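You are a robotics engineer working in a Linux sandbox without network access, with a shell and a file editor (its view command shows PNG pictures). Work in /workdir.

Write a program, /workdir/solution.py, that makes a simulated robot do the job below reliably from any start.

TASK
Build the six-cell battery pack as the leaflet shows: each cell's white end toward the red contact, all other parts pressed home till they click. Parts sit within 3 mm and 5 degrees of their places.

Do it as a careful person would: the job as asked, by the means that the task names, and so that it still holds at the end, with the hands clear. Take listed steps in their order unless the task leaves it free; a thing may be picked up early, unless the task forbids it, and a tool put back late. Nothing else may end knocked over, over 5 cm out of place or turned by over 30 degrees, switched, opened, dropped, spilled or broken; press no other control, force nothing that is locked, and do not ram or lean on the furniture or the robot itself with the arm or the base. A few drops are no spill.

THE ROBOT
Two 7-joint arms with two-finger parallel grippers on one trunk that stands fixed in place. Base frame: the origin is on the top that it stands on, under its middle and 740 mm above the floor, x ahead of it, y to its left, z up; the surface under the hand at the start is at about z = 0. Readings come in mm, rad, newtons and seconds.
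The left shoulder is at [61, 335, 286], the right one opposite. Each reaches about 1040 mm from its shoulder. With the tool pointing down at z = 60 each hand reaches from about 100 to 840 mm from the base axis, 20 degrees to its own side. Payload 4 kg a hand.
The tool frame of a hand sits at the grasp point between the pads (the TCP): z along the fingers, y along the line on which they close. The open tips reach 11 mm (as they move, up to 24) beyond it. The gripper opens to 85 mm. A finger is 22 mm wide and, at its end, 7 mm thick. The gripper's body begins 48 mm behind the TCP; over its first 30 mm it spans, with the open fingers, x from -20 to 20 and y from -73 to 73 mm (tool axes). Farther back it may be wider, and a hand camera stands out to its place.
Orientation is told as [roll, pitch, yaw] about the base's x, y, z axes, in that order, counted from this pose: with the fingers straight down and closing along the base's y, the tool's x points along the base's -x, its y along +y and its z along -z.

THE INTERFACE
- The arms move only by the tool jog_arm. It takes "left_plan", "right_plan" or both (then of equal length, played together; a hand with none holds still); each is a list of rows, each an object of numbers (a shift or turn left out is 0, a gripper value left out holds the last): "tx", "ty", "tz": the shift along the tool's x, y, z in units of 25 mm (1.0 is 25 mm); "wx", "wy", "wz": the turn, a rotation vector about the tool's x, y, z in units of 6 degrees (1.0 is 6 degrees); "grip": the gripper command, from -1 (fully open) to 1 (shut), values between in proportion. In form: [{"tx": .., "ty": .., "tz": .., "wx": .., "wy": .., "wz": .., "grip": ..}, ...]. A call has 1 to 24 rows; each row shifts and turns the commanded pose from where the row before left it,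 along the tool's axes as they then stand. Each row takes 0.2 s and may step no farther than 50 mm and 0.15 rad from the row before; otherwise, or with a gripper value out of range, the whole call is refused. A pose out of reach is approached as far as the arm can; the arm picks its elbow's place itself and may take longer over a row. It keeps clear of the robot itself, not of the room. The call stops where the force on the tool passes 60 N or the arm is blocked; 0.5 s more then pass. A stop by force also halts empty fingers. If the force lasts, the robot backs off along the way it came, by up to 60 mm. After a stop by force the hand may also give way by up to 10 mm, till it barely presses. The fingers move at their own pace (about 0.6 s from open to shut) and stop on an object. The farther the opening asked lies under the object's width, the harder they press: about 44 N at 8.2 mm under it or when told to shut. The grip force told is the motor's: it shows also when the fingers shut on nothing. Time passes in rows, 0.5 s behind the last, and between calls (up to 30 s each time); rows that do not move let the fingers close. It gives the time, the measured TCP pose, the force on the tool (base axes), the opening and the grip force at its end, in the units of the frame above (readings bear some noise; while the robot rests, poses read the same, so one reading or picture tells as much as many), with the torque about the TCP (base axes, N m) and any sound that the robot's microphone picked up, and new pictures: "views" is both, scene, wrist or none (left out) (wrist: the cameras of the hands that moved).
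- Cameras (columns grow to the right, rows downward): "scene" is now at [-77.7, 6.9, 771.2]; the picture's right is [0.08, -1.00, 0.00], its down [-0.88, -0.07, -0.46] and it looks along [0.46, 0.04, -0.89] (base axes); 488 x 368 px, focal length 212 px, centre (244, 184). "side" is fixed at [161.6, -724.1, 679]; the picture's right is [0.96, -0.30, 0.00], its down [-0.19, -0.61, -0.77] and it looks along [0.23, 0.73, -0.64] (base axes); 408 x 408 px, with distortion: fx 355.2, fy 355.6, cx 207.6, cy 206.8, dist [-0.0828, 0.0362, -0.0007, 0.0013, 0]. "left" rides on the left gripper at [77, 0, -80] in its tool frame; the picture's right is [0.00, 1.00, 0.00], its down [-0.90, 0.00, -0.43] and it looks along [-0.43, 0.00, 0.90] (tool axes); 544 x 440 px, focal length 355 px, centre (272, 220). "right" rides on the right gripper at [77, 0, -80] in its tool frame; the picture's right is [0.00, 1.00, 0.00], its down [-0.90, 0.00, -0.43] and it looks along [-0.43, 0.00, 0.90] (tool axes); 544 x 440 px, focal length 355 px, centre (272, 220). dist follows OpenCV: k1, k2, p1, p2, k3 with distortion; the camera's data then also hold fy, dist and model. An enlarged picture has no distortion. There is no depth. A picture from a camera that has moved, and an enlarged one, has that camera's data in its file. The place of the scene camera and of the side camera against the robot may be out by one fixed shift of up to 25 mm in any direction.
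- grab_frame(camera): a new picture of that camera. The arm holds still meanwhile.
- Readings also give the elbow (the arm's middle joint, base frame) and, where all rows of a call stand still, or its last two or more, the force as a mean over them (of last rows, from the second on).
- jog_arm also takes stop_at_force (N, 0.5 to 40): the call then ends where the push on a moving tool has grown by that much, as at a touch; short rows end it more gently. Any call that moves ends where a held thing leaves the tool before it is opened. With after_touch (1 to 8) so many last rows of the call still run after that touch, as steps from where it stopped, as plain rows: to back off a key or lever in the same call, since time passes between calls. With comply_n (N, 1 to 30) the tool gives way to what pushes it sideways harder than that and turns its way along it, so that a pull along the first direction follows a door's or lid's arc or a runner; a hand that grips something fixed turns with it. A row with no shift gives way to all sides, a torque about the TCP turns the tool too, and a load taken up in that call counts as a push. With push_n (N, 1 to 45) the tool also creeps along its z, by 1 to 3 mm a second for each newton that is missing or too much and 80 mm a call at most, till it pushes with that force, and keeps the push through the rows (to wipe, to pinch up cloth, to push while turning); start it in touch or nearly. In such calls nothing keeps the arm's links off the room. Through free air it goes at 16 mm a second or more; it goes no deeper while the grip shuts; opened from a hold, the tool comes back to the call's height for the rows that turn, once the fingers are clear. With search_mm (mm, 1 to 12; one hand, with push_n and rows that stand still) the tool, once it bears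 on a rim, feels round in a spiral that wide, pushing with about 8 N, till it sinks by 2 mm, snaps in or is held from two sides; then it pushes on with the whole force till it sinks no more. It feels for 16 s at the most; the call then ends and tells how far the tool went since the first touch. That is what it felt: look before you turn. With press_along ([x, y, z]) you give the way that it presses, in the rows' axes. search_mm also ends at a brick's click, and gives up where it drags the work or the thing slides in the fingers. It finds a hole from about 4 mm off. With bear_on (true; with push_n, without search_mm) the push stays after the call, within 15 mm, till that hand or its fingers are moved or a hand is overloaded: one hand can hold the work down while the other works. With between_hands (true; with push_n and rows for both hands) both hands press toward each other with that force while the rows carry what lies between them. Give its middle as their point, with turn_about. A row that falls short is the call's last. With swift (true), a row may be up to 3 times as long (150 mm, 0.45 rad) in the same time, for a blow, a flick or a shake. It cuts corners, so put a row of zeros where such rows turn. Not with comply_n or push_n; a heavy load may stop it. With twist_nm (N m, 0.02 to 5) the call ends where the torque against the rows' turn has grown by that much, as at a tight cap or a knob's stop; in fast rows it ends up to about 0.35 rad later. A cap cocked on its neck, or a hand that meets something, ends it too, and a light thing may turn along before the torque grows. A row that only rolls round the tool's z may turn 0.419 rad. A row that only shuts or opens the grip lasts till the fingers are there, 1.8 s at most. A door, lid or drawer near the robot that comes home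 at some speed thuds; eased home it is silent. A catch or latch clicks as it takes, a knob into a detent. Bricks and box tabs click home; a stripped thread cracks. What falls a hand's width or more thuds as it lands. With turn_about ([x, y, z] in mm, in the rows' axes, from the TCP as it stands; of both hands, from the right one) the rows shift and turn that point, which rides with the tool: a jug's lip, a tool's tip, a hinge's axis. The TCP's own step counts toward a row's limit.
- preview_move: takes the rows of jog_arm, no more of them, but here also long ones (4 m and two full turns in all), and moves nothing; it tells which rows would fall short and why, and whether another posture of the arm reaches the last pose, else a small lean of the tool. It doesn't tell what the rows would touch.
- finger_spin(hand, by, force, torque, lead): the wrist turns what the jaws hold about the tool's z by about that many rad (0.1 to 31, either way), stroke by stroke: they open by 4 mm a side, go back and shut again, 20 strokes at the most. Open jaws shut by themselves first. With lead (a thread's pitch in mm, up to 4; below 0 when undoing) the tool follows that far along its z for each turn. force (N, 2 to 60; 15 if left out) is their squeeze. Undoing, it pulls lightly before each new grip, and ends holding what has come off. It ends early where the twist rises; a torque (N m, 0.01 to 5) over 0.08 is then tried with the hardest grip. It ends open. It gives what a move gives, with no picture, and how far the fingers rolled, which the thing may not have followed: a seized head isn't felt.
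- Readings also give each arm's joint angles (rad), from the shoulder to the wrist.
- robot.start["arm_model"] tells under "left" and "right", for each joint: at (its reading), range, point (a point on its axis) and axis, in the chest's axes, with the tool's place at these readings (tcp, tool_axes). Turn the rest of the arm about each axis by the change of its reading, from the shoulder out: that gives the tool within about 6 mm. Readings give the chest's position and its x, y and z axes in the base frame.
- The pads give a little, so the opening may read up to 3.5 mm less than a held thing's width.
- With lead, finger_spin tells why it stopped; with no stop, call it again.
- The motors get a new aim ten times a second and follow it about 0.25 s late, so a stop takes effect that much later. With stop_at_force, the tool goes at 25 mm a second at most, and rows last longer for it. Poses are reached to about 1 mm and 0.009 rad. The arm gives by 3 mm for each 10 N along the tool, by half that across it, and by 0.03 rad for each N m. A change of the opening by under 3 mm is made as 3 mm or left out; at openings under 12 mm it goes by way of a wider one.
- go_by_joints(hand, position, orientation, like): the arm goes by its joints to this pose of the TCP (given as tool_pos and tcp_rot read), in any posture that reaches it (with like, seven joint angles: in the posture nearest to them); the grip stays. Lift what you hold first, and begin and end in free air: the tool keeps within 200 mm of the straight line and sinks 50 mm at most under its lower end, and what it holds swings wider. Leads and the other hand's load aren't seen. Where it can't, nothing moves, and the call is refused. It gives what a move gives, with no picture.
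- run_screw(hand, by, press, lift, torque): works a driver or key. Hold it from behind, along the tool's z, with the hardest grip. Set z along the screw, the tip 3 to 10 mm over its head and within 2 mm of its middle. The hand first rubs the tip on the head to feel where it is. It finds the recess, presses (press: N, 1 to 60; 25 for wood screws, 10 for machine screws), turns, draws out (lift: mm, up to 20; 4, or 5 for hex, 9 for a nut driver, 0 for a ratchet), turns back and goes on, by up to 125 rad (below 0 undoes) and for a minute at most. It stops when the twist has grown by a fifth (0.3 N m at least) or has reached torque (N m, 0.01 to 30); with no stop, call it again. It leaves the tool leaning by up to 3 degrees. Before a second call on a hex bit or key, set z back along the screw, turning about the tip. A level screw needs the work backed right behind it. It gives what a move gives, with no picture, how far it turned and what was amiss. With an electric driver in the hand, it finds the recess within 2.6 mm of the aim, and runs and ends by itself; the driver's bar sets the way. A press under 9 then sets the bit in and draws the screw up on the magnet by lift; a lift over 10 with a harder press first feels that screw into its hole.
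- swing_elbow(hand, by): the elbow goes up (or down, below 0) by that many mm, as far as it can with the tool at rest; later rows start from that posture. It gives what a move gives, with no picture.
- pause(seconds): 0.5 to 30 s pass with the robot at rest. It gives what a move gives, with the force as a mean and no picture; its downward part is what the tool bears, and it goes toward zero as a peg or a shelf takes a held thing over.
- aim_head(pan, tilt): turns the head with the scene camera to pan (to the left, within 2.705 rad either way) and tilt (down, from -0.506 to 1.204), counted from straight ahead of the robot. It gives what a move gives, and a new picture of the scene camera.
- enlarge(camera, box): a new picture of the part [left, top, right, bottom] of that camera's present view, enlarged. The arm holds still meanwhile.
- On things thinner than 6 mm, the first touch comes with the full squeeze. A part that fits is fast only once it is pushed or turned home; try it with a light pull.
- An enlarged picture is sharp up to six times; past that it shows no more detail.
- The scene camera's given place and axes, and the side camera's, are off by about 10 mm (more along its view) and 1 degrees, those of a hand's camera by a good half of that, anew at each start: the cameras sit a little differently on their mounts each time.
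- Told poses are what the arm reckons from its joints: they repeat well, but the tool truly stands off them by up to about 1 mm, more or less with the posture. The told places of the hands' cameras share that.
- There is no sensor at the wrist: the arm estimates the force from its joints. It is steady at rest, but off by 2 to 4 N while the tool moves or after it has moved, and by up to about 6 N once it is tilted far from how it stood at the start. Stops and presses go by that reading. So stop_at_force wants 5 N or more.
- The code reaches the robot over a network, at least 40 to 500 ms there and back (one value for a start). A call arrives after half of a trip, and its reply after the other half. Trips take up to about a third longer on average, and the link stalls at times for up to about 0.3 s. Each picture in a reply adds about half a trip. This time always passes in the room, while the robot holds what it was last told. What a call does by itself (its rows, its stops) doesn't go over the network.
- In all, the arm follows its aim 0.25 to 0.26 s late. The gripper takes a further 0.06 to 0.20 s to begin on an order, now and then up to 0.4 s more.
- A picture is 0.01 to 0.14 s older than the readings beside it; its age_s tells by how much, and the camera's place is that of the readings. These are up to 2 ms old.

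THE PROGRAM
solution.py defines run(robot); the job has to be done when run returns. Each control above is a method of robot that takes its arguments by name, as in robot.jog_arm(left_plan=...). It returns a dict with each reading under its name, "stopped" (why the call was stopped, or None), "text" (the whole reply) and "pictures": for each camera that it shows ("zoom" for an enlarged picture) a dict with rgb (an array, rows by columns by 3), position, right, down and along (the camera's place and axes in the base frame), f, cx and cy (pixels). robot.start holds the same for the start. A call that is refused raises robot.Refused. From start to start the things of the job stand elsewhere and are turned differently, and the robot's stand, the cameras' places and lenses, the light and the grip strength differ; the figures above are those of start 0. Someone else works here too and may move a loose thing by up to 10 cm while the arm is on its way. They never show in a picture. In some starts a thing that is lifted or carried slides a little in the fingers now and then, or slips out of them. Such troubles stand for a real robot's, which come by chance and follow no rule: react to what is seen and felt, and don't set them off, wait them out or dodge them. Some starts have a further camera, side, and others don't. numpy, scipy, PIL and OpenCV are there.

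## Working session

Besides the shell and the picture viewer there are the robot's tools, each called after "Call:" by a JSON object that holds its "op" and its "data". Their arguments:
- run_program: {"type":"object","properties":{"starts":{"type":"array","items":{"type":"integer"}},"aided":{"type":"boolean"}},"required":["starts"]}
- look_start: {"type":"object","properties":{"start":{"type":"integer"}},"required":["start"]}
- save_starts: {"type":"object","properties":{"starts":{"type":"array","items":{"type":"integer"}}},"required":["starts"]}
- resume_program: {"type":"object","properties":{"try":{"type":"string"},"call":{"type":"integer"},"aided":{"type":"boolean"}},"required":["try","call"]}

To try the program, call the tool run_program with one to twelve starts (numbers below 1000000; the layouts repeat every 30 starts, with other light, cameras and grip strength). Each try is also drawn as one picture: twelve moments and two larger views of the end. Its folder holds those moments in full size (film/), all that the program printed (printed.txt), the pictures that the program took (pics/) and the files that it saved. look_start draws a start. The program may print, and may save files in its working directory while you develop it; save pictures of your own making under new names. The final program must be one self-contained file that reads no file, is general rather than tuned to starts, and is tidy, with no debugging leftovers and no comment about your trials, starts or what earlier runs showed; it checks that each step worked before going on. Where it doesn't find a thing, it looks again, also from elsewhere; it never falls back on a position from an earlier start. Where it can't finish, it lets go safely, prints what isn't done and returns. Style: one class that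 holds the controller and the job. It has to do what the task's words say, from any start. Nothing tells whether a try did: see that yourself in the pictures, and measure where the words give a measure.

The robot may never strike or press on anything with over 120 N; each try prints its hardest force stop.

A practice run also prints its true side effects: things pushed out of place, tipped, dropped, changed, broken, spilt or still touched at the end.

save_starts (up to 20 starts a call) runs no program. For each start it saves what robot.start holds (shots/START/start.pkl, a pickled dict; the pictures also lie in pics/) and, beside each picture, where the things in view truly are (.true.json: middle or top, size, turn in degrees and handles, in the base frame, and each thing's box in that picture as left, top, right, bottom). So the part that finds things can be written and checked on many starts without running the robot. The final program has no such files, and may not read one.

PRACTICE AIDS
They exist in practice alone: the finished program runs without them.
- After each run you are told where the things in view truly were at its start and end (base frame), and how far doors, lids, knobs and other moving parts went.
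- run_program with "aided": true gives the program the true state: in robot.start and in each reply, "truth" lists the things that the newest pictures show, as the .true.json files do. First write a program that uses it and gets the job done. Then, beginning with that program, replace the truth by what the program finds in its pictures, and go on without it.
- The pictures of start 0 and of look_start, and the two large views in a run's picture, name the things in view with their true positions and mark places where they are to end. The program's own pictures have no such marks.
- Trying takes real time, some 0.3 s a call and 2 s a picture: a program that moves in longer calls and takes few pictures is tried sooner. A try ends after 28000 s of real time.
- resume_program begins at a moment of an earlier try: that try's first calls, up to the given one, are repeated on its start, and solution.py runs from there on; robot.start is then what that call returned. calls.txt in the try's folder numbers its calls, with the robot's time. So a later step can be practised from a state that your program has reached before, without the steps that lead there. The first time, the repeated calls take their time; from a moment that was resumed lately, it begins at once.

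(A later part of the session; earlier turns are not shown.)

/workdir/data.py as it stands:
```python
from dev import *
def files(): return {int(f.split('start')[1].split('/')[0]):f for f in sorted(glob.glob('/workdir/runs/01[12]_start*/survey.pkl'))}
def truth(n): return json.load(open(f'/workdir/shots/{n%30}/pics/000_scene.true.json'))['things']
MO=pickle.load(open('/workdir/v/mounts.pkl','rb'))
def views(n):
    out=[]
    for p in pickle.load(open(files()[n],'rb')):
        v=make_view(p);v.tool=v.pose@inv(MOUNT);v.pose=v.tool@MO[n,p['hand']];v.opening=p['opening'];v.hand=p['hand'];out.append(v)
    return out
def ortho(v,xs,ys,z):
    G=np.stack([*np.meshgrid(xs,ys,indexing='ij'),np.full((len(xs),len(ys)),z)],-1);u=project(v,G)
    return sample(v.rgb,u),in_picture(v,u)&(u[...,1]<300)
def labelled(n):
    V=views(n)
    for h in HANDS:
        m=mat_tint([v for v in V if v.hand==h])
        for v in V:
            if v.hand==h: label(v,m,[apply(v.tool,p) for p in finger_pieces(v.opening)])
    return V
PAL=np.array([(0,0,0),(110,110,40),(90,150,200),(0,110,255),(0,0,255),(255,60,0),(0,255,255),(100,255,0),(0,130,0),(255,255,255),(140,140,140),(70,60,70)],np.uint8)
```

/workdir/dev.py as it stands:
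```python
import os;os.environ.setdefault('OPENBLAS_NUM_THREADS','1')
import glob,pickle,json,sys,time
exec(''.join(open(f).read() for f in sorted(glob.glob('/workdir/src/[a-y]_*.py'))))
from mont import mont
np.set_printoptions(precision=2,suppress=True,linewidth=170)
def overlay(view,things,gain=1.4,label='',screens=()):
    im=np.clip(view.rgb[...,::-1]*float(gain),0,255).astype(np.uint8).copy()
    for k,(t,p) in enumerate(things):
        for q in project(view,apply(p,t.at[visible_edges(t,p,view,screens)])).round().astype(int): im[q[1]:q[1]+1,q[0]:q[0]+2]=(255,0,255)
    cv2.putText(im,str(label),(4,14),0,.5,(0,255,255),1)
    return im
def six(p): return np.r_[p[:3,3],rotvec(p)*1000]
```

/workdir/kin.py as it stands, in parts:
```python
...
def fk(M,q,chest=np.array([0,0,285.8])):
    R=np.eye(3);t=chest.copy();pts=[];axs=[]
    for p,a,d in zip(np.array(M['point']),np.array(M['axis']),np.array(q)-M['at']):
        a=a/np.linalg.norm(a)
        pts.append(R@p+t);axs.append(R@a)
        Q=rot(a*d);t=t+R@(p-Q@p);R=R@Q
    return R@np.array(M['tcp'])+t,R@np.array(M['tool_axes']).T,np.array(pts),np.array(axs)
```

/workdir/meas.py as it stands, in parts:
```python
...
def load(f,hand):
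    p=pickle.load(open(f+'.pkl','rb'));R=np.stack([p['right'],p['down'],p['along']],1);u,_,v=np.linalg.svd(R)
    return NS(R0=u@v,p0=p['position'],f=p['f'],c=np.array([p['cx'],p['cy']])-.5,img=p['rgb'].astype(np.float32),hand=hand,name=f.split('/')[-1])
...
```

```bash
cd /workdir && sed -n 381,730p src/f_job.py
```

```text
            raise Mishap("it is not plain how it sits in the fingers")
        hold.grip = inv(pose) @ view.tool

    def guide(self, part):
        """The thing that a part is lined up with, and the tray's frame in that thing's."""
        return (self.the(LID), shift(-22 * Z)) if part.sort is PIN else (self.the(TRAY), np.eye(4))

    def sight_seat(self, hand, part, seat):
        """The pose of a seat as this hand's camera sees it from here, and the picture."""
        guide, tray = self.guide(part)
        expected = guide.pose @ tray @ seat
        view = self.look(hand, apply(expected, part.sort.shape.corners), 25)
        pose, support = fit(guide.sort.shape, guide.pose, [view], (2, 1.2, 0.8, 0.6, 0.4, 0.4),
                            (1.5, 1.5, 1, 0.003, 0.003, 0.006), self.screens(guide, expected[:3, 3]))
        if support < 0.2:
            raise Mishap("its place can't be made out")
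        return pose @ tray @ seat, view

    # ---- planning

    def seating(self, hand, part, seats, width, grips, least):
        """For each grip, the cost of seating the part with it, and the best seat."""
        tools = above(self.the(TRAY).pose @ seats, 0 if part.sort.clicks else CELL_DROP)[:, None] @ grips
        costs = ramp(tilt(tools), 0, 22)
        if np.isfinite(costs).any():
            costs = costs + strain(hand, tools) + strain(hand, above(tools, 35))
            free = np.isfinite(costs)
            costs[free] += gap_cost(gripping_room(width, tools[free], self.solids(part)), least)
        return costs.min(axis=0), costs.argmin(axis=0)

    def takeovers(self, hand, part, seats):
        """Grips from the top with which a hand could seat the part: widths, grips and costs."""
        options = []
        for faces in part.sort.pinches:
            grips, costs = grips_on(part.sort, faces)
            index = np.flatnonzero(tilt(grips) < 1)
            index = index[spares_itself(part.sort, faces.width, grips[index])]
            costs = costs[index] + self.seating(hand, part, seats, faces.width, grips[index], 0.5)[0]
            order, chosen = [k for k in np.argsort(costs) if np.isfinite(costs[k])], []
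            for k in order:
                kinds = [grips[index[j], :3] - grips[index[k], :3] for j in chosen]
                if all(np.abs(d[:, :3]).max() > 1 or abs(d[2, 3]) > 0.4 or np.abs(d[:2, 3]).max() > 6 for d in kinds):
                    chosen.append(k)
            if chosen:
                options.append((faces.width, grips[index[chosen[:24]]], costs[chosen[:24]]))
        return options

    def meeting(self, giver, part, grips, widths):
        """The cost and the pose of the part for a change of hands with these two grips."""
        taker, (given, taken) = OTHER[giver], grips
        up, across = -unit(given[:3, 2] + taken[:3, 2]), unit(taken[:3, 2] - given[:3, 2])
        across = across if taker == "right" else -across
        places, costs = meeting_places()
        poses = places @ inv(frame(np.column_stack([np.cross(across, up), across, up]), part.sort.shape.middle))
        over_tray = np.all(np.abs(apply(inv(self.the(TRAY).pose), places[:, :3, 3])[:, :2]) < (175, 70), axis=1)
        costs = costs + 2 * over_tray + sum(np.maximum(strain(hand, poses @ grip), strain(hand, behind(poses @ grip, 45)))
                                            for hand, grip in zip((giver, taker), grips))
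        best = np.argsort(costs)[:40]
        best = best[np.isfinite(costs[best])]
        solids = self.solids(part)
        loads = [(hand_shape(open_for(width)), grip) for width, grip in zip(widths, grips)] + [(part.sort.shape, np.eye(4))]
        for k in best:
            if all(min(room(form, poses[k] @ place, solids, 16)[0], headroom(form, poses[k] @ place)) > 15
                   for form, place in loads):
                return costs[k], poses[k]
        return np.inf, None

    def plan_handover(self, giver, part, width, grip, takeovers, least, bound=np.inf):
        """The best way, if any costs less than `bound`, to pass on a part that is held with this grip."""
        options, best = [], None
        for other_width, grips, costs in takeovers:
            apartness = grips[:, :3, 2] @ grip[:3, 2]
            index = np.flatnonzero((costs < bound) & (apartness < 0.6) & (apartness > -0.75))
            costs = costs[index] + 2 * gap_cost(hands_room((width, grip), (other_width, grips[index])), least)
            options += [(cost, other_width, other) for cost, other in zip(costs, grips[index])]
        tried = []
        for cost, other_width, other in sorted(options, key=lambda option: option[0]):
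            if cost < bound and not any(np.allclose(other[:3, :3], axes) for axes in tried):
                tried.append(other[:3, :3])
                more, place = self.meeting(giver, part, (grip, other), (width, other_width))
                if cost + more < bound:
                    bound = cost + more
                    best = Record(cost=bound, place=place, grip=other, width=other_width)
        return best

    def pick_options(self, part):
        """The grips with which a hand can take the part from where it lies, the best first."""
        sort, solids, options = part.sort, self.solids(part), []
        floor = apply(part.pose, sort.shape.corners)[:, 2].min()
        floor = floor if floor < 2 else 0
        rolls = [np.eye(4)] if sort.axis is None else [spin(sort.axis, angle) for angle in (0, 15, -15, 30, -30)]
        for roll, faces in itertools.product(rolls, sort.pinches):
            pose, (grips, costs) = part.pose @ roll, grips_on(sort, faces)
            index = np.flatnonzero(tilt(pose @ grips) < 50)
            tools = pose @ grips[index]
            low = np.minimum(*(headroom(hand_shape(w), tools) for w in (faces.width, open_for(faces.width))))
            costs = costs[index] + (tilt(tools) / 22) ** 2 + np.where(low < floor + 0.6, np.inf, 0)
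            for hand in HANDS:
                own = costs + np.maximum(strain(hand, tools), strain(hand, behind(tools, 40)))
                best = np.argsort(own)[:1200]
                best = best[np.isfinite(own[best])]
                best = best[spares_itself(sort, faces.width, grips[index[best]])]
                own = own[best] + gap_cost(gripping_room(faces.width, tools[best], solids), 0.5)
                options += [Record(cost=cost, hand=hand, pose=pose, grip=grip, width=faces.width)
                            for cost, grip in zip(own, grips[index[best]]) if np.isfinite(cost)]
        return sorted(options, key=lambda option: option.cost)

    def plan_pick(self, part, seats):
        """The pick that leads on best: straight to the seat, by the other hand, or else to a free spot."""
        options = self.pick_options(part)
        if not options:
            raise Mishap("there is no room to grip it")
        best, bound = options[0], options[0].cost + 22
        if seats is None:
            return best
        for hand, width in {(option.hand, option.width) for option in options}:
            group = [option for option in options if (option.hand, option.width) == (hand, width)]
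            costs = self.seating(hand, part, seats, width, np.array([option.grip for option in group]), 0.5)[0]
            for option, cost in zip(group, costs):
                if option.cost + cost < bound:
                    best, bound = option, option.cost + cost
        if bound > options[0].cost + 8:
            takeovers = {hand: self.takeovers(OTHER[hand], part, seats) for hand in HANDS}
            for option in options:
                plan = self.plan_handover(option.hand, part, option.width, option.grip, takeovers[option.hand],
                                          1.2, bound - option.cost - 5)
                if plan:
                    best, bound = option, option.cost + plan.cost + 5
        return best

    def plan_put_down(self, hand):
        """A tool pose that lays the held part on a free spot within reach of both hands."""
        hold, start = self.held[hand], self.pose(hand)
        form, solids, fingers = hold.part.sort.shape, self.solids(), hand_shape(open_for(hold.width))
        rests = hold.part.sort.rests + ([spin(Y, -90)] if hold.part.sort is PIN else [])
        lean = min((rest @ hold.grip for rest in rests), key=tilt)
        if tilt(lean) > 35:
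            lean = turn(swing(lean[:3, 2], -Z) * (1 - 35 / tilt(lean))) @ lean
        lean = shift(-apply(lean @ inv(hold.grip), form.middle)) @ lean
        lean = above(lean, -min(headroom(form, lean @ inv(hold.grip)), headroom(fingers, lean)))
        options = grid(range(200, 520, 30), range(-330, 360, 30), range(0, 360, 30))
        options = options[self.on_bench(options * (1, 1, 0))]
        tools = stack(np.radians(options[:, 2:]) * Z, options * (1, 1, 0)) @ lean
        centres = stack(0 * options, options * (1, 1, 0)) @ downward(30 * Z)
        costs = strain(hand, tools) + np.linalg.norm(tools[:, :3, 3] - start[:3, 3], axis=1) / 300 + sum(
            ramp(np.abs(posture(each, centres).span - 480), 100, 260).clip(0, 8) for each in HANDS)
        index = np.flatnonzero(np.isfinite(costs))
        gaps = room(form, tools[index] @ inv(hold.grip), solids, 40)
        costs = costs[index] + ramp(gaps, 40, 6) * 2
        for k in np.argsort(costs)[:100]:
            if np.isfinite(costs[k]) and gripping_room(hold.width, tools[index[k], None], solids)[0] > 2.9:
                return tools[index[k]]
        raise Mishap("there is no free spot to lay it on")

    # ---- handling

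    def take(self, hand, part, pose, grip, width):
        """From just before the part: go in and shut the fingers on it."""
        goal = pose @ grip
        if self.creep(hand, behind(goal, 14), 5):
            self.settle(hand, behind(goal, 14))
            if self.creep(hand, goal, 3):
                self.settle(hand, goal, 1)
        if apart(self.pose(hand), goal)[0] < 2.5:
            grip = inv(pose) @ self.pose(hand)
            self.set_opening(hand, 0)
            if max(width - 3.5, 2) <= self.opening(hand) <= width + 1.5:
                self.held[hand] = Record(part=part, grip=grip, width=width, opening=self.opening(hand), sure=True)
                return
            self.set_opening(hand, max(open_for(width), self.opening(hand) + 6))
        self.withdraw(hand, -40 * goal[:3, 2])
        raise Mishap("the fingers did not get hold of it")

    def let_go(self, hand):
        hold, pose = self.held[hand], self.pose(hand)
        hold.part.pose, self.held[hand] = self.held_pose(hand), None
        self.set_opening(hand, open_for(hold.width))
        self.withdraw(hand, -45 * pose[:3, 2])

    def pick(self, part, seats):
        plan = self.plan_pick(part, seats)
        self.park(OTHER[plan.hand])
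        self.travel(plan.hand, behind(plan.pose @ plan.grip, 40), open_for(plan.width))
        pose = self.refit(plan.hand, part, plan.pose, (2, 2, 1, 0.004, 0.004, 0.04))
        self.take(plan.hand, part, pose, plan.grip, plan.width)
        self.held[plan.hand].sure = seats is not None
        self.withdraw(plan.hand, 45 * Z)
        if seats is not None:
            self.measure_hold(plan.hand)

    def hand_over(self, giver, plan):
        taker, hold = OTHER[giver], self.held[giver]
        self.park(taker)
        self.travel(giver, plan.place @ hold.grip)
        self.travel(taker, behind(self.held_pose(giver) @ plan.grip, 45), open_for(plan.width))
        self.measure_hold(giver)
        if hands_room((hold.width, hold.grip), (plan.width, plan.grip[None]))[0] < 0.2:
            raise Mishap("it has slid in the fingers")
        pose = self.refit(taker, hold.part, self.held_pose(giver), (1.5, 1.5, 1.5, 0.02, 0.02, 0.02))
        self.take(taker, hold.part, pose, plan.grip, plan.width)
        self.let_go(giver)
        self.park(giver)
        self.measure_hold(taker)

    def put_down(self, hand):
        part, goal = self.held[hand].part, self.plan_put_down(hand)
        self.park(OTHER[hand])
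        self.travel(hand, above(goal, 40))
        self.creep(hand, goal, 3)
        self.let_go(hand)
        part.pose = canonical(part.sort, part.pose)

    def insert(self, hand, seat):
        """Bring the held part down into its seat and let go; tells whether it clicked."""
        hold, part = self.held[hand], self.held[hand].part
        expected, heights = self.the(TRAY).pose @ seat, np.arange(30.0)
        tight = room(part.sort.shape, np.array([above(expected, h) for h in heights]), self.solids(), 3) < 1.5
        entry = heights[tight].max(initial=5)
        self.park(OTHER[hand])
        self.travel(hand, above(expected @ hold.grip, 32))
        self.measure_hold(hand)
        if not np.isfinite(self.seating(hand, part, seat[None], hold.width, hold.grip[None], -4)[0][0]):
            raise Mishap("it has slid in the fingers")
        goal, clicks = self.sight_seat(hand, part, seat)[0] @ hold.grip, self.clicks
        self.settle(hand, above(goal, 32), 1)
        if self.creep(hand, above(goal, entry + 2), 5):
            self.settle(hand, above(goal, entry + 2), 5)
            self.creep(hand, above(goal, -0.5 if part.sort.clicks else CELL_DROP), 2)

        def short():
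            return self.pose(hand)[2, 3] - goal[2, 3]
        if short() > max(entry - 5, 4.5):
            self.push(hand, 12, search_mm=3)
        if short() > max(entry - 5, 4.5):
            self.withdraw(hand, 35 * Z)
            raise Mishap("it caught on the rim of its seat")
        for force in PUSHES if part.sort.clicks else ():
            if self.clicks == clicks:
                self.push(hand, force)
        self.let_go(hand)
        return self.clicks > clicks

    def offset_from(self, hand, part, seat):
        """Look at a part that is in or on its seat: how far it is off (mm and degrees)."""
        target, view = self.sight_seat(hand, part, seat)
        form, screens = part.sort.shape, self.screens(part, target[:3, 3])
        slack = (1.5, 1.5, 3, *[min(0.08, 3 / form.radius)] * 3)
        fits = [fit(form, above(target, height), [view], (2, 1.2, 0.8, 0.6, 0.4, 0.4), slack, screens) for height in (0, 4)]
        pose, support = max(fits, key=lambda found: found[1])
        if support < 0.25:
            part.lost = True
            raise Mishap("it is not in its seat")
        part.pose = self.the(TRAY).pose @ seat @ inv(target) @ pose
        return apart(target, pose)

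    def press(self, hand, part, top):
        """Press on a place of a part with the shut fingers; tells whether it clicked."""
        place, clicks = apply(part.pose, top), self.clicks
        yaw = np.degrees(np.arctan2(part.pose[1, 0], part.pose[0, 0]))
        options = grid((0, -2, 2), range(0, 360, 90))
        tools = np.array([behind(downward(place + aside * part.pose[:3, 0], yaw + angle), tip_reach(0))
                          for aside, angle in options])
        costs = (strain(hand, tools) - room(hand_shape(0), tools, self.solids(part), 3) + 0.2 * np.abs(options[:, 0])
                 + 0.3 * np.abs(posture(hand, tools).roll - self.now[hand + "_joint angles"][6]))
        goal = tools[np.argmin(costs)]
        self.travel(hand, above(goal, 25), 0)
        self.settle(hand, above(goal, 25), 2)
        self.creep(hand, above(goal, -6), 3)
        for force in PUSHES if part.sort.clicks else PUSHES[:2]:
            if self.clicks == clicks:
                self.push(hand, force)
        self.withdraw(hand, 45 * Z)
        return self.clicks > clicks

    def finish(self, hand, part, seat, clicked):
        """Press home a part that is in its seat, if it needs it; tells whether it sits as it should."""
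        distance, angle = self.offset_from(hand, part, seat)
        for top in part.sort.tops:
            if (not clicked or distance > 1.5) and distance < 9 and angle < 12:
                clicked = self.press(hand, part, top) or clicked
                distance, angle = self.offset_from(hand, part, seat)
        return distance < 2.2 and angle < 4

    def advance(self, part, seats):
        """Take a part one step toward its seat; gives the seat once it is home."""
        if not self.holder(part):
            self.pick(part, seats if self.examine(part) else None)
        hand = self.holder(part)
        hold = self.held[hand]
        if hold.sure:
            cost, seat = (value[0] for value in self.seating(hand, part, seats, hold.width, hold.grip[None], -2.5))
            if np.isfinite(cost):
                return seats[seat] if self.finish(hand, part, seats[seat], self.insert(hand, seats[seat])) else None
            plan = self.plan_handover(hand, part, hold.width, hold.grip, self.takeovers(OTHER[hand], part, seats), 0.8)
            if plan:
                return self.hand_over(hand, plan)
        return self.put_down(hand)

    def mount_part(self, sort, seats):
        """Bring a part of this kind into its seat; tells whether that worked."""
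        part = min((thing for thing in self.things if thing.sort is sort and not thing.home), key=lambda thing: thing.lost)
        for _ in range(14):
            try:
                seat = self.advance(part, seats)
            except (Mishap, self.robot.Refused) as mishap:
                print(f"{sort.name}: {mishap}")
                continue
            if seat is not None:
                part.pose, part.home = self.the(TRAY).pose @ seat, True
                return True
        return False

    def find_bench(self):
        views = [self.view_of(hand, self.robot.start["pictures"][hand]) for hand in HANDS]
        for turn_by in (0, 45):
            views += self.survey(turn_by)
            self.calibrate(views)
            self.take_stock(views, STOCK)
            if not any(self.the(sort).lost for sort in FIXTURES):
                break
        tray = self.the(TRAY)
        if not tray.lost:
            tray.pose, _ = fit(TRAY.shape, tray.pose, showing(views, TRAY.shape, tray.pose), (4, 3, 2, 1.5, 1, 1),
                               (3, 3, 1e-3, 1e-5, 1e-5, 0.02))
        return not tray.lost

    def clear_away(self):
        for hand in HANDS:
            try:
                if self.held[hand]:
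                    self.put_down(hand)
                self.park(hand)
            except (Mishap, self.robot.Refused) as mishap:
                print(f"{hand} hand: {mishap}")

    def run(self):
        steps = leaflet_steps()
        if self.find_bench():
            while steps and self.mount_part(*steps[0]):
                print(f"{steps.pop(0)[0].name}: in place")
        self.clear_away()
        print("Not done: " + ", ".join(sort.name for sort, _ in steps) if steps else "The pack is built.")


def run(robot):
    PackBuilder(robot).run()
```

```bash
cd /workdir && cat devtail.py build.sh offline.py; ls; ls runs | tail -5
```

```text
# ======== development only ========
import os, pickle, time, traceback, glob
np.set_printoptions(precision=2, suppress=True, linewidth=200)
_LOG = open('log.txt', 'w', buffering=1); _T0 = time.time(); _B = [None]; _N = [0]; _CUR = ['']
def _log(*a): print('%6.1f %4d' % (_B[0].now['t'], time.time() - _T0), *a, file=_LOG)
def _six(p): return np.r_[p[:3, 3], np.degrees(rotvec(p))].round(1)
def _save(tag, views, form, pose, screens=()):
    ims = []
    for v in views:
        im = np.clip(v.rgb[..., ::-1] * 1.3, 0, 255).astype(np.uint8).copy()
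        if pose is not None:
            for q in project(v, apply(pose, form.at[visible_edges(form, pose, v, screens)])).round().astype(int): im[q[1]:q[1] + 1, q[0]:q[0] + 2] = (255, 0, 255)
        ims.append(im[:440, :544] if im.shape[:2] == (440, 544) else cv2.resize(im, (544, 440)))
    _N[0] += 1; name = 'o%03d_%s_%s' % (_N[0], _CUR[0], tag)
    cv2.imwrite(name + '.jpg', np.hstack(ims), [1, 85])
    return name
_VIEWS = []; _FITS = []
_fit0 = fit
def fit(*a, **k):
    r = _fit0(*a, **k); _FITS.append(r); del _FITS[:-12]; return r
def _wrap(name, after=None, before=None):
    f = getattr(PackBuilder, name)
    def g(self, *a, **k):
        _B[0] = self; _FITS.clear() if name in ('locate', 'refit', 'measure_hold', 'sight_seat') else 0
        pre = before(self, *a, **k) if before else None
        try: r = f(self, *a, **k)
        except Exception as e:
            if name in ('refit', 'measure_hold', 'sight_seat', 'offset_from') and _VIEWS:
                _log('  FAILED', name, e, [round(x[1], 2) for x in _FITS], _save(name + 'X', _VIEWS[-1:], None, None))
            if name == 'advance': _log('MISHAP', repr(e), '' if isinstance(e, Mishap) else traceback.format_exc())
            raise
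        if after: after(self, r, pre, *a, **k)
        return r
    setattr(PackBuilder, name, g)
def _dump(tag, **k):
    def plain(v): return {a: b for a, b in vars(v).items() if a not in ('cache', 'screens', 'paint')}
    k['views'] = [plain(v) for v in k['views']]; b = _B[0]
    k.update(mat=b.mat, things=[(t.sort.name, t.pose, t.lost, t.home) for t in b.things]); pickle.dump(k, open(tag + '.pkl', 'wb'))
def _sup(): return [round(x[1], 2) for x in _FITS]
def _cmd(self, r, pre, **k):
    n = self.now; hs = [h for h in HANDS if h + '_plan' in k]
    extra = [l for l in n['text'].split('\n') if not l.startswith(('left', 'right', 't:', 'chest', 'head'))]
    opts = {a: b for a, b in k.items() if not a.endswith('_plan') and a != 'press_along'}
    if n['stopped'] or extra or 'push_n' in opts or VERBOSE:
        for h in hs: _log('     cmd', h[0], len(k[h + '_plan']), opts or '', n[h + '_tool_pos'], 'F', n[h + '_force'], 'w', n[h + '_opening'], n['stopped'] or '', *extra)
_wrap('command', _cmd)
_wrap('look', lambda s, r, p, *a, **k: (_VIEWS.append(r), _VIEWS.__delitem__(slice(0, -6))))
_wrap('travel', lambda s, r, p, h, g, o=None: _log('   travel', h[0], g[:3, 3].round(), 'tilt %.0f' % tilt(g), 'q', np.round(s.now[h + '_joint angles'], 1), 'roll %.1f' % posture(h, g).roll, 'err', np.round(apart(s.pose(h), g), 1)))
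_wrap('settle', lambda s, r, p, h, g, t=4: _log('   settle', h[0], p, '->', _six(inv(g) @ s.pose(h))), lambda s, h, g, t=4: np.round(apart(s.pose(h), g), 1))
_wrap('creep', lambda s, r, p, h, g, st=4: _log('   creep', h[0], r, _six(inv(g) @ s.pose(h))))
def _locate(s, r, p, part, views):
    n = _save('locate', views, part.sort.shape, part.pose); _dump(n, views=views, before=p, after=part.pose, sort=part.sort.name)
    _log('  locate', r, _six(part.pose), 'moved', np.round(apart(p, part.pose), 1), _sup(), 'like %.2f' % likeness(part.sort, part.pose, views), n)
_wrap('locate', _locate, lambda s, part, v: part.pose.copy())
_wrap('examine', lambda s, r, p, part: _log('  examine', r, _save('exam', _VIEWS[-4:] if not r else _VIEWS[-2:], part.sort.shape, part.pose) if part.sort in (FUSE, SWITCH) else ''))
_wrap('seek', lambda s, r, p, part: _log('  seek', _six(part.pose), _save('seek', _VIEWS[-3:], part.sort.shape, part.pose)))
_wrap('refit', lambda s, r, p, h, part, pose, sl: _log('  refit', h[0], (r[:3, 3] - pose[:3, 3]).round(1), np.degrees(rotvec(r @ inv(pose))).round(1), _sup(), _save('refit', _VIEWS[-1:], part.sort.shape, r)))
def _hold(s, r, p, h):
    hold = s.held[h]; n = _save('hold', _VIEWS[-1:], hold.part.sort.shape, _VIEWS[-1].tool @ inv(hold.grip))
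    _dump(n, views=_VIEWS[-1:], before=p, after=hold.grip, sort=hold.part.sort.name)
    _log('  hold', h[0], 'w', s.opening(h), 'moved', (apply(inv(hold.grip), hold.part.sort.shape.middle) - apply(inv(p), hold.part.sort.shape.middle)).round(1), np.degrees(rotvec(inv(hold.grip) @ p)).round(1), _sup(), n)
_wrap('measure_hold', _hold, lambda s, h: s.held[h].grip.copy())
def _sight(s, r, p, h, part, seat):
    g, t = s.guide(part); e = g.pose @ t @ seat
    _log('  sight', h[0], (r[0][:3, 3] - e[:3, 3]).round(1), np.degrees(rotvec(r[0] @ inv(e))).round(1), _sup(), _save('sight', _VIEWS[-1:], g.sort.shape, r[0] @ inv(t @ seat), s.screens(g, e[:3, 3])))
_wrap('sight_seat', _sight)
_wrap('offset_from', lambda s, r, p, h, part, seat: _log('  offset', np.round(r, 1), _six(inv(seat) @ inv(s.the(TRAY).pose) @ part.pose), _sup(), _save('offset', _VIEWS[-1:], part.sort.shape, _FITS[-1][0] if _FITS[-1][1] > _FITS[-2][1] else _FITS[-2][0])))
_wrap('plan_pick', lambda s, r, p, part, seats: _log(' PICK', r.hand, 'w', r.width, 'cost %.1f tilt %.0f' % (r.cost, tilt(r.pose @ r.grip)), 'tip', apply(r.grip, (0, 0, tip_reach(r.width))).round(1), 'appr', r.grip[:3, 2].round(2)))
_wrap('hand_over', None, lambda s, h, r: _log(' HANDOVER from', h, 'w', r.width, 'cost %.1f' % r.cost, 'tip', apply(r.grip, (0, 0, tip_reach(r.width))).round(1), 'at', r.place[:3, 3].round()))
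_wrap('insert', lambda s, r, p, h, seat: _log('  inserted, click', r), lambda s, h, seat: _log(' INSERT', h))
_wrap('press', lambda s, r, p, *a: _log('  pressed, click', r))
_wrap('put_down', None, lambda s, h: _log(' PUTDOWN', h))
_wrap('take', lambda s, r, p, h, *a: _log('  took', h[0], s.now[h + '_opening']))
_wrap('advance')
def _begin(s, sort, seats):
    k = sum(t.home for t in s.things); _CUR[0] = '%02d%s' % (k, sort.name.split()[-1][:3]); _log('PART', k, sort.name)
    s.now = s.robot.pause(seconds=0.5) if k else s.now
    pickle.dump(dict(t=s.now['t'], things=[(t.sort.name, t.pose, t.lost, t.home) for t in s.things], keep=s.keep_out, border=s.border, mount=s.mount, mat=s.mat,
                     lens={h: {a: b for a, b in vars(v).items() if a != 'cache'} for h, v in s.lens.items()}), open('state%02d.pkl' % k, 'wb'))
_wrap('mount_part', None, _begin)
_wrap('find_bench', lambda s, r, p: _log('bench', [(t.sort.name, None if t.lost else t.pose[:3, 3].round().tolist()) for t in s.things], [_six(inv(MOUNT) @ m) for m in s.mount.values()]))
_steps0 = leaflet_steps
def run(robot):
    global leaflet_steps
    done = 0
    if RESUME:
        S = pickle.load(open(RESUME, 'rb')); K = {s.name: s for s, _ in STOCK}
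        robot.start['pictures'] = {h: robot.grab_frame(camera=h)['pictures'][h] for h in HANDS}
        b = PackBuilder(robot); b.things = [Record(sort=K[n], pose=p, lost=l, home=h) for n, p, l, h in S['things']]
        b.keep_out, b.border, b.mount, b.mat = S['keep'], S['border'], S['mount'], S['mat']; b.find_bench = lambda: True
        done = sum(t.home for t in b.things)
    else: b = PackBuilder(robot)
    _B[0] = b; leaflet_steps = lambda: _steps0()[done:LAST]
    import io, contextlib
    out = io.StringIO()
    try:
        with contextlib.redirect_stdout(out): b.run()
    finally:
        L = out.getvalue().splitlines(); print(sum('in place' in l for l in L), 'placed;', '; '.join(l for l in L if 'in place' not in l)[:600], 'real', round(time.time() - _T0))
#!/bin/bash
# ./build.sh final | ./build.sh [LAST] [RESUME] [VERBOSE]
cd /workdir; cat src/[a-y]_*.py > solution.py
if [ "$1" != final ]; then echo "LAST=${1:-99};RESUME='$2';VERBOSE=${3:-0}" >> solution.py; cat devtail.py >> solution.py; fi
python -m py_compile solution.py
from data import *
def builder(n):
    f=f'/tmp/b{n}.pkl'
    start=pickle.load(open(f'/workdir/shots/{n}/start.pkl','rb'))
    b=PackBuilder(Record(start=start));V=[]
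    for p in pickle.load(open(files()[n],'rb')):
        b.now=dict(b.now);b.now[p['hand']+'_opening']=p['opening'];V.append(b.view_of(p['hand'],p))
    b.survey=lambda t=0:V[2:] if not t else []
    b.robot.start=dict(start,pictures={v.hand:p for v,p in zip(V,pickle.load(open(files()[n],'rb'))[:2])})
    b.find_bench();return b,V
def plans(n):
    t=time.time();b=cached(n);print(n,'stock',round(time.time()-t),[x.sort.name for x in b.things if x.lost],end=' ')
    for sort,seats in leaflet_steps():
        part=next(x for x in b.things if x.sort is sort and not x.home);t=time.time()
        if part.lost: part.home=True;continue
        part.pose=canonical(sort,part.pose)
        try:
            p=b.plan_pick(part,seats);c=b.seating(p.hand,part,seats,p.width,p.grip[None],.5)[0][0];m='D'
            if not np.isfinite(c):
                h=b.plan_handover(p.hand,part,p.width,p.grip,b.takeovers(OTHER[p.hand],part,seats),.8);m,c=('H%d'%h.width,h.cost) if h else ('RELAY',0)
            print('%s:%s%d t%d %.0f%s %.0f(%ds)|'%(sort.name.split()[-1][:2],p.hand[0],p.width,tilt(p.pose@p.grip),p.cost,m,c,time.time()-t),end='')
        except Mishap as e: print(sort.name,'FAIL',apply(part.pose,sort.shape.middle),end='|')
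        part.pose,part.home=b.the(TRAY).pose@seats[0],True
    print(flush=True)
def cached(n):
    f=f'/tmp/b{n}.pkl';K={s.name:s for s,_ in STOCK}
    if not os.path.exists(f):
        b,V=builder(n);pickle.dump(([(t.sort.name,t.pose,t.lost) for t in b.things],b.keep_out,b.border,b.mount),open(f,'wb'))
    b=PackBuilder(Record(start=pickle.load(open(f'/workdir/shots/{n}/start.pkl','rb'))))
    T,b.keep_out,b.border,b.mount=pickle.load(open(f,'rb'));b.things=[Record(sort=K[s],pose=p,lost=l,home=False) for s,p,l in T]
    return b
if __name__=='__main__':
    for n in sys.argv[1:]: plans(int(n))
__pycache__
build.sh
data.py
dev.py
devtail.py
exp.py
kin.py
lib0.py
meas.py
mont.py
offline.py
pics
runs
shots
solution.py
src
start0
v
012_start9
013_start0
014_start16
015_start1
015_start4
```

```bash
cd /workdir && cat kin.py | head -60; cat data.py | head -30; python - <<'E'
import pickle,numpy as np
np.set_printoptions(precision=4,suppress=True,linewidth=200)
for n in (0,1,7):
    s=pickle.load(open(f'shots/{n}/start.pkl','rb'))
    if n==0: print([k for k in s]); 
    for h in ('left','right') if n==0 else ('left',):
        m=s['arm_model'][h]
        for k in m: print(h,k,np.array(m[k]).tolist())
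    print(s['chest position'],s['chest axes'])
E
```

```text
import numpy as np
from scipy.spatial.transform import Rotation as Rot
def rot(v):
    v=np.asarray(v,float);a=np.linalg.norm(v)
    if a<1e-12: return np.eye(3)
    k=v/a;K=np.array([[0,-k[2],k[1]],[k[2],0,-k[0]],[-k[1],k[0],0]])
    return np.eye(3)+np.sin(a)*K+(1-np.cos(a))*K@K
def fk(M,q,chest=np.array([0,0,285.8])):
    R=np.eye(3);t=chest.copy();pts=[];axs=[]
    for p,a,d in zip(np.array(M['point']),np.array(M['axis']),np.array(q)-M['at']):
        a=a/np.linalg.norm(a)
        pts.append(R@p+t);axs.append(R@a)
        Q=rot(a*d);t=t+R@(p-Q@p);R=R@Q
    return R@np.array(M['tcp'])+t,R@np.array(M['tool_axes']).T,np.array(pts),np.array(axs)
from dev import *
def files(): return {int(f.split('start')[1].split('/')[0]):f for f in sorted(glob.glob('/workdir/runs/01[12]_start*/survey.pkl'))}
def truth(n): return json.load(open(f'/workdir/shots/{n%30}/pics/000_scene.true.json'))['things']
MO=pickle.load(open('/workdir/v/mounts.pkl','rb'))
def views(n):
    out=[]
    for p in pickle.load(open(files()[n],'rb')):
        v=make_view(p);v.tool=v.pose@inv(MOUNT);v.pose=v.tool@MO[n,p['hand']];v.opening=p['opening'];v.hand=p['hand'];out.append(v)
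    return out
def ortho(v,xs,ys,z):
    G=np.stack([*np.meshgrid(xs,ys,indexing='ij'),np.full((len(xs),len(ys)),z)],-1);u=project(v,G)
    return sample(v.rgb,u),in_picture(v,u)&(u[...,1]<300)
def labelled(n):
    V=views(n)
    for h in HANDS:
        m=mat_tint([v for v in V if v.hand==h])
        for v in V:
            if v.hand==h: label(v,m,[apply(v.tool,p) for p in finger_pieces(v.opening)])
    return V
PAL=np.array([(0,0,0),(110,110,40),(90,150,200),(0,110,255),(0,0,255),(255,60,0),(0,255,255),(100,255,0),(0,130,0),(255,255,255),(140,140,140),(70,60,70)],np.uint8)
['stopped', 'text', 't', 'left_tool_pos', 'left_tcp_rot', 'left_force', 'left_ft_torque', 'left_opening', 'left_finger_force', 'left_joint angles', 'left_elbow', 'right_tool_pos', 'right_tcp_rot', 'right_force', 'right_ft_torque', 'right_opening', 'right_finger_force', 'right_joint angles', 'right_elbow', 'chest position', 'chest axes', 'head pan, tilt', 'pictures', 'arm_model']
left at [0.12706, 0.34959, -0.53285, 1.409, 0.1768, 1.43047, 2.48308]
left range [[-3.05433, 3.05433], [-2.19911, 2.19911], [-3.05433, 3.05433], [0.03491, 2.53073], [-3.05433, 3.05433], [-2.04204, 2.04204], [-3.05433, 3.05433]]
left point [[60.0, 330.0, -128.3], [60.7, 335.3, 0.0], [133.0, 332.5, 197.7], [200.7, 318.3, 396.5], [360.3, 187.1, 368.4], [443.2, 122.8, 353.6], [443.1, 122.7, 186.2]]
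left axis [[0.0, 0.0, -1.0], [0.1267, 0.9919, 0.0], [0.3397, -0.0434, 0.9395], [0.5825, 0.794, -0.174], [0.7835, -0.6055, -0.1398], [0.6115, 0.7912, 0.0002], [0.0001, 0.0002, -1.0]]
left slides [False, False, False, False, False, False, False]
left tcp [443.1, 122.7, 44.1]
left tool_axes [[-1.0, -0.0005, -0.0001], [-0.0005, 1.0, 0.0002], [0.0001, 0.0002, -1.0]]
right at [0.35884, 0.54734, 0.89972, 1.50273, -0.43668, 1.30271, -2.55429]
right range [[-3.05433, 3.05433], [-2.19911, 2.19911], [-3.05433, 3.05433], [0.03491, 2.53073], [-3.05433, 3.05433], [-2.04204, 2.04204], [-3.05433, 3.05433]]
right point [[60.0, -330.0, -128.3], [61.9, -335.0, 0.0], [166.6, -302.6, 179.7], [271.7, -258.9, 356.7], [441.8, -364.8, 299.0], [527.0, -421.1, 270.9], [527.2, -420.9, 103.5]]
right axis [[0.0, 0.0, 1.0], [-0.3512, 0.9363, 0.0], [-0.4872, -0.1827, -0.854], [0.4078, 0.8171, -0.4075], [-0.8036, 0.533, 0.2647], [0.5529, 0.8333, 0.0004], [-0.0004, -0.0002, 1.0]]
right slides [False, False, False, False, False, False, False]
right tcp [527.2, -420.9, -38.6]
right tool_axes [[-1.0, -0.0016, -0.0004], [-0.0016, 1.0, 0.0002], [0.0004, 0.0002, -1.0]]
[0.0, 0.1, 285.8] [[1.0, -0.0002, 0.0], [0.0002, 1.0, 0.0], [0.0, 0.0, 1.0]]
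left at [0.2049, 0.42603, -0.51191, 1.468, 0.21328, 1.30114, 2.40646]
left range [[-3.05433, 3.05433], [-2.19911, 2.19911], [-3.05433, 3.05433], [0.03491, 2.53073], [-3.05433, 3.05433], [-2.04204, 2.04204], [-3.05433, 3.05433]]
left point [[60.0, 330.0, -128.3], [61.1, 335.3, 0.0], [147.5, 323.8, 191.6], [228.7, 301.3, 384.5], [373.9, 161.7, 330.6], [449.6, 93.1, 302.5], [449.9, 93.0, 135.0]]
left axis [[0.0, 0.0, -1.0], [0.2034, 0.9791, 0.0], [0.4046, -0.0841, 0.9106], [0.6141, 0.7629, -0.2024], [0.7156, -0.6463, -0.2649], [0.6706, 0.7418, 0.0017], [0.0022, 0.0003, -1.0]]
left slides [False, False, False, False, False, False, False]
left tcp [450.2, 93.1, -7.0]
left tool_axes [[-1.0, -0.0001, -0.0022], [-0.0001, 1.0, 0.0003], [0.0022, 0.0003, -1.0]]
[0.0, 0.0, 285.7] [[1.0, -0.0002, 0.0], [0.0002, 1.0, 0.0], [0.0, 0.0, 1.0]]
left at [-0.5133, 0.4667, -1.05191, 1.49435, 0.40579, 1.41494, 2.5864]
left range [[-3.05433, 3.05433], [-2.19911, 2.19911], [-3.05433, 3.05433], [0.03491, 2.53073], [-3.05433, 3.05433], [-2.04204, 2.04204], [-3.05433, 3.05433]]
left point [[60.0, 330.0, -128.3], [57.4, 334.7, 0.0], [136.7, 386.7, 187.9], [216.4, 428.0, 378.3], [388.7, 314.3, 348.6], [477.5, 259.0, 332.3], [477.5, 258.7, 164.8]]
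left axis [[0.0, 0.0, -1.0], [-0.491, 0.8712, 0.0], [0.3919, 0.2209, 0.8931], [0.4322, 0.8128, -0.3907], [0.8397, -0.5206, -0.1543], [0.5269, 0.8499, -0.0007], [0.0004, -0.001, -1.0]]
left slides [False, False, False, False, False, False, False]
left tcp [477.6, 258.5, 22.8]
left tool_axes [[-1.0, -0.0003, -0.0004], [-0.0003, 1.0, -0.001], [0.0004, -0.001, -1.0]]
[-0.1, 0.1, 285.9] [[1.0, -0.0002, 0.0], [0.0002, 1.0, 0.0], [0.0, 0.0, 1.0]]
```

```bash
cd /workdir && cut -c1-230 runs/015_start4/log.txt | head -90
```

```text
   1.3    0      cmd l 1  [444.0, 118.1, 320.5] F [0.6, 0.5, 1.7] w 85.2 
   1.3    0      cmd r 1  [432.3, -330.6, 323.9] F [0.1, -0.7, 0.1] w 85.2 
   6.9    3      cmd l 24  [400.4, 260.5, 320.0] F [1.1, -1.2, 1.2] w 85.2 
   6.9    3      cmd r 24  [424.8, -241.9, 321.3] F [0.7, 1.7, -1.4] w 85.2 
  11.1    4      cmd l 18  [400.4, 260.5, 320.0] F [1.1, -1.1, 1.2] w 85.2 
  11.1    4      cmd r 18  [419.9, -380.0, 319.5] F [-1.7, -0.4, -1.4] w 85.2 
  13.8    6      cmd l 9  [369.7, 359.8, 319.6] F [0.8, 0.3, 1.9] w 60.4 
  13.8    6      cmd r 9  [398.7, -149.4, 320.2] F [0.1, 1.2, 1.5] w 60.0 
  17.8    9      cmd l 15  [290.2, 331.0, 320.0] F [1.0, -0.9, 1.1] w 40.4 
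  17.8    9      cmd r 15  [259.7, -130.6, 320.3] F [0.0, 0.0, -0.1] w 40.0 
  20.3   11      cmd l 6  [260.5, 88.9, 321.0] F [0.8, -0.6, 1.1] w 20.4 
  20.3   11      cmd r 6  [329.2, -381.0, 320.8] F [0.0, 1.0, -0.3] w 20.0 
  23.7   14      cmd l 12  [399.7, 210.9, 319.0] F [0.4, 0.0, 0.2] w 84.8 
  23.7   14      cmd r 12  [380.8, -298.6, 319.7] F [0.7, -0.1, -0.9] w 84.8 
  23.7   34 bench [('tray', [420.0, -34.0, -0.0]), ('rail', [527.0, -467.0, 0.0]), ('leaflet', [666.0, -37.0, 0.0]), ('lid', [284.0, 28.0, 0.0]), ('cell', [339.0, 228.0, 17.0]), ('cell', [343.0, 320.0, 17.0]), ('cell', [294.0, 322
  23.7   34 PART 0 red bridge
  45.1   42      cmd r 9  [278.7, -500.7, 319.1] F [1.0, -0.2, 0.4] w 84.8 
  45.1   42    travel r [ 280. -500.  320.] tilt 0 q [ 1.8  0.1  2.6  1.9 -0.1  1.3  1.2] roll 1.0 err [1.7 0.2]
  48.5   43      cmd l 10  [208.6, -54.5, 72.0] F [2.1, -1.0, 0.9] w 84.8 
  48.5   43    travel l [208. -56.  72.] tilt 0 q [ 0.7  0.7 -0.7  1.9  0.7  0.8 -2.2] roll -1.6 err [2.  0.1]
  50.6   45      cmd l 5  [231.8, -24.6, 44.4] F [0.4, -0.3, 0.9] w 84.8 
  50.6   45    travel l [231. -25.  45.] tilt 0 q [ 0.8  0.7 -0.5  2.   0.6  0.6 -2.7] roll -2.2 err [0.6 0.4]
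  50.6   45   locate True [ 214.   -53.5    5.1 -111.4   30.2  106.2] moved [2.6 8.5] [np.float32(0.61), np.float32(0.63), np.float32(0.63), np.float32(0.58), np.float32(0.62), np.float32(0.61)] like 0.70 o001_00bri_locate
  50.6   45   examine True 
  50.6   50  PICK left w 19.0 cost 0.5 tilt 3 tip [1.9 0.  0. ] appr [1. 0. 0.]
  61.9   55      cmd l 23  [210.3, -54.4, 67.0] F [0.4, -0.5, 1.4] w 25.2 
  61.9   55    travel l [211. -54.  68.] tilt 3 q [ 0.5  1.  -1.2  1.9  1.1  1.1 -0.1] roll 0.8 err [1.  0.3]
  61.9   55   refit l [ 0.   0.4 -2.4] [-0.1  0.1  0.2] [np.float32(0.79)] o002_00bri_refit
  63.9   56      cmd l 6 {'stop_at_force': 8} [211.4, -53.7, 38.4] F [0.2, 0.0, 1.5] w 25.2 
  63.9   56    creep l True [ 0.9  0.5  0.7 -0.1  0.3 -0.1]
  64.7   57      cmd l 1  [212.8, -52.9, 39.7] F [0.4, -0.1, 1.1] w 25.2 
  65.5   57      cmd l 1  [212.5, -52.9, 38.4] F [1.0, -0.1, 1.2] w 25.2 
  66.3   57      cmd l 1  [212.0, -53.7, 39.0] F [0.4, 0.2, 0.6] w 25.2 
  67.1   58      cmd l 1  [212.2, -52.9, 39.5] F [1.3, 0.7, 0.9] w 25.2 
  67.1   58    settle l [1.2 0.3] -> [-0.2  0.2 -0.4 -0.3  0.  -0.2]
  68.7   58      cmd l 5 {'stop_at_force': 8} [213.7, -53.2, 25.2] F [1.0, -0.1, 2.2] w 25.2 
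  68.7   58    creep l True [-0.4 -0.7 -0.   0.2 -0.1  0.3]
  69.5   59      cmd l 1  [212.4, -53.1, 25.2] F [1.0, 0.1, 1.4] w 25.2 
  69.5   59    settle l [0.8 0.3] -> [ 0.2  0.5 -0.1  0.1 -0.1 -0.2]
  70.9   59      cmd l 1  [212.5, -53.1, 25.3] F [0.7, 0.2, 1.7] w 18.8 
  70.9   59   took l 18.8
  72.3   60      cmd l 4  [212.5, -53.4, 70.9] F [0.2, -1.0, 1.0] w 18.8 
  72.3   61   hold l w 19.0 moved [-0.4  0.3  1.2] [-0.7  1.  -0.4] [np.float32(0.87), np.float32(0.86), np.float32(0.86)] o003_00bri_hold
  72.3   63  HANDOVER from left w 52.4 cost 3.7 tip [-0.   0.   2.5] at [ 320. -160.   80.]
  79.0   67      cmd l 19  [316.7, -144.2, 97.4] F [-0.8, -1.0, 1.1] w 18.8 
  79.0   67    travel l [ 316. -144.   97.] tilt 45 q [ 0.1  1.3 -1.4  2.2  2.3  1.  -2.9] roll 1.4 err [0.7 0.3]
  82.4   70      cmd r 13  [333.1, -206.9, 128.6] F [1.6, 1.7, 0.5] w 58.8 
  82.4   70    travel r [ 333. -206.  129.] tilt 44 q [ 2.4 -0.6  2.5  2.2 -0.5  0.8 -0.7] roll -0.4 err [0.9 0.5]
  82.4   70   hold l w 19.0 moved [ 0.1  0.  -0.1] [-0.7  0.2 -0. ] [np.float32(0.92), np.float32(0.92), np.float32(0.92)] o004_00bri_hold
  82.4   71   refit r [1.2 2.3 0.5] [-0.5 -0.6  0.1] [np.float32(0.91)] o005_00bri_refit
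  84.8   72      cmd r 7 {'stop_at_force': 8} [328.6, -182.4, 108.0] F [2.0, 2.5, -0.7] w 58.8 
  84.8   72    creep r True [ 0.1 -0.2 -0.1  0.2 -0.1 -0.2]
  84.8   72    settle r [0.2 0.3] -> [ 0.1 -0.2 -0.1  0.2 -0.1 -0.2]
  86.4   73      cmd r 5 {'stop_at_force': 8} [326.7, -173.1, 97.9] F [3.2, 2.0, -0.4] w 58.8 
  86.4   73    creep r True [ 0.1 -0.7 -0.3  0.2 -0.1 -0.2]
  87.2   74      cmd r 1  [325.8, -172.9, 98.1] F [0.8, 1.3, 0.1] w 58.8 
  87.2   74    settle r [0.8 0.3] -> [-0.4  0.1 -0.1 -0.3  0.1  0.2]
  88.7   75      cmd r 1  [325.7, -173.3, 98.2] F [0.9, 1.4, 0.7] w 52.4 
  88.7   75   took r 52.4
  90.2   76      cmd l 1  [316.9, -144.0, 97.0] F [-0.6, -0.7, 1.4] w 25.2 
  91.6   77      cmd l 4  [307.9, -113.2, 127.9] F [-1.4, -0.6, 2.5] w 25.2 
  98.1   81      cmd l 24  [285.8, 447.8, 282.8] F [-1.0, -0.1, 0.0] w 25.2 
  99.9   82      cmd l 6  [280.2, 500.3, 321.1] F [-0.5, -1.2, 1.4] w 25.2 
  99.9   82    travel l [280. 500. 320.] tilt 0 q [-1.4  1.1 -2.3  1.9  0.8  2.1  3. ] roll -1.8 err [1.2 0.4]
  99.9   82   hold r w 52.5 moved [-0.3  0.2  0.4] [-0.2  0.  -0.2] [np.float32(0.77), np.float32(0.76), np.float32(0.77)] o006_00bri_hold
  99.9   82  INSERT right
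 103.1   84      cmd r 6  [421.0, -141.6, 77.8] F [-0.6, 0.6, 0.9] w 52.4 
 103.1   84    travel r [ 421. -142.   78.] tilt 0 q [ 3.1 -0.7  2.4  2.   0.7  0.7 -2.7] roll -2.1 err [1.  0.3]
 103.1   85   hold r w 52.5 moved [-0. -0. -0.] [-0.1  0.3 -0.1] [np.float32(0.87), np.float32(0.87), np.float32(0.87)] o007_00bri_hold
 103.1   85   sight r [ 0.3  0.5 -0.9] [-0.1 -0.  -0. ] [np.float32(0.94)] o008_00bri_sight
 104.3   86      cmd r 1  [420.3, -143.2, 77.8] F [0.0, -0.1, -1.2] w 52.4 
 104.3   86    settle r [0.7 0.2] -> [ 1.1  0.5 -0.5  0.2  0.1 -0. ]
 106.0   87      cmd r 5 {'stop_at_force': 8} [420.9, -141.2, 55.4] F [0.9, 0.0, -0.2] w 52.4 
 106.0   87    creep r True [-0.9 -0.1 -0.1 -0.3  0.1 -0.1]
 106.8   87      cmd r 1  [420.7, -142.4, 55.3] F [1.6, -0.1, -0.6] w 52.4 
 107.5   88      cmd r 1  [420.5, -142.4, 55.3] F [0.6, -0.2, 1.4] w 52.4 
 108.3   88      cmd r 1  [421.4, -142.4, 55.0] F [0.0, 0.7, 1.5] w 52.4 
 109.1   89      cmd r 1  [420.8, -141.0, 55.2] F [-0.6, -3.2, 0.3] w 52.4 
 109.9   89      cmd r 1  [420.4, -142.5, 55.7] F [0.5, 0.8, -1.0] w 52.4 
 109.9   89    settle r [0.9 0.3] -> [ 0.4  0.4 -0.4  0.2  0.2  0.4]
 111.8   91      cmd r 6 {'stop_at_force': 8} [421.4, -142.5, 46.1] F [-0.3, -0.9, 2.8] w 52.4 
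 111.8   91    creep r True [ 0.4 -0.6 -1.3 -0.1 -0.3 -0.1]
 113.6   92      cmd r 6 {'push_n': 18} [420.9, -142.1, 45.0] F [-2.3, -2.9, 17.9] w 52.4  heard: snap
 115.2   93      cmd r 1  [420.6, -142.1, 44.9] F [0.9, 0.2, -1.5] w 59.2 
 116.6   94      cmd r 4  [421.3, -142.2, 83.0] F [0.2, 0.8, 1.1] w 59.2 
 117.4   94      cmd r 1  [420.6, -143.1, 89.9] F [2.2, -0.9, -1.0] w 59.2 
 117.4   94   inserted, click True
 117.4   95   sight r [ 0.5  0.6 -0.9] [-0.   0.2  0. ] [np.float32(0.87)] o009_00bri_sight
 117.4   95   offset [0.3 2. ] [ 0.3  0.   0.1 -0.1 -2.   0.3] [np.float32(0.87), np.float32(0.89), np.float32(0.8)] o010_00bri_offset
 117.4   95 PART 1 blue bridge
```

```bash
cd /workdir && python - <<'E'
import pickle,numpy as np
from kin import *
np.set_printoptions(precision=3,suppress=True,linewidth=200)
for n in (0,7):
  s=pickle.load(open(f'shots/{n}/start.pkl','rb'))
  for h in ('left','right'):
    p,R,P,A=fk(s['arm_model'][h],np.zeros(7));print(h,p,R.round(3).tolist());print(np.hstack([P,A]).round(2).tolist())
E
```

```text
left [  60.022  328.67  1330.484] [[-1.0, 0.0, 0.0], [-0.0, -1.0, 0.0], [0.0, 0.0, 1.0]]
[[60.0, 330.0, 157.5, 0.0, 0.0, -1.0], [60.02, 335.35, 285.8, -0.0, 1.0, 0.0], [60.02, 341.73, 496.23, -0.0, -0.0, 1.0], [59.97, 335.31, 706.62, -0.0, 1.0, -0.0], [60.02, 329.0, 915.03, -0.0, -0.0, 1.0], [60.0, 328.82, 1020.98, -0.0, 1.0, 0.0], [60.03, 328.64, 1188.38, 0.0, 0.0, 1.0]]
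right [  59.699 -328.577 1330.361] [[-1.0, -0.0, -0.0], [0.0, -1.0, -0.0], [-0.0, -0.0, 1.0]]
[[60.0, -330.0, 157.5, 0.0, 0.0, 1.0], [60.02, -335.35, 285.8, -0.0, 1.0, 0.0], [59.93, -341.78, 496.19, 0.0, 0.0, -1.0], [59.9, -335.34, 706.53, -0.0, 1.0, 0.0], [59.8, -329.0, 914.94, 0.0, -0.0, -1.0], [59.85, -328.81, 1020.86, -0.0, 1.0, -0.0], [59.79, -328.6, 1188.26, 0.0, 0.0, -1.0]]
left [  60.013  328.765 1330.417] [[-1.0, -0.0, 0.0], [0.0, -1.0, 0.0], [0.0, 0.0, 1.0]]
[[60.0, 330.0, 157.5, 0.0, 0.0, -1.0], [60.04, 335.37, 285.8, 0.0, 1.0, 0.0], [60.0, 341.74, 496.18, -0.0, 0.0, 1.0], [59.97, 335.37, 706.58, 0.0, 1.0, -0.0], [59.99, 329.03, 915.04, 0.0, 0.0, 1.0], [59.96, 328.83, 1020.92, 0.0, 1.0, -0.0], [59.96, 328.7, 1188.42, 0.0, 0.0, 1.0]]
right [  60.017 -328.615 1330.384] [[-1.0, -0.0, 0.0], [0.0, -1.0, -0.0], [0.0, -0.0, 1.0]]
[[60.0, -330.0, 157.5, 0.0, 0.0, 1.0], [59.96, -335.4, 285.8, -0.0, 1.0, 0.0], [59.97, -341.71, 496.21, -0.0, -0.0, -1.0], [60.0, -335.37, 706.58, 0.0, 1.0, 0.0], [59.97, -328.99, 914.97, 0.0, -0.0, -1.0], [59.99, -328.83, 1020.88, 0.0, 1.0, -0.0], [59.98, -328.61, 1188.28, -0.0, 0.0, -1.0]]
```

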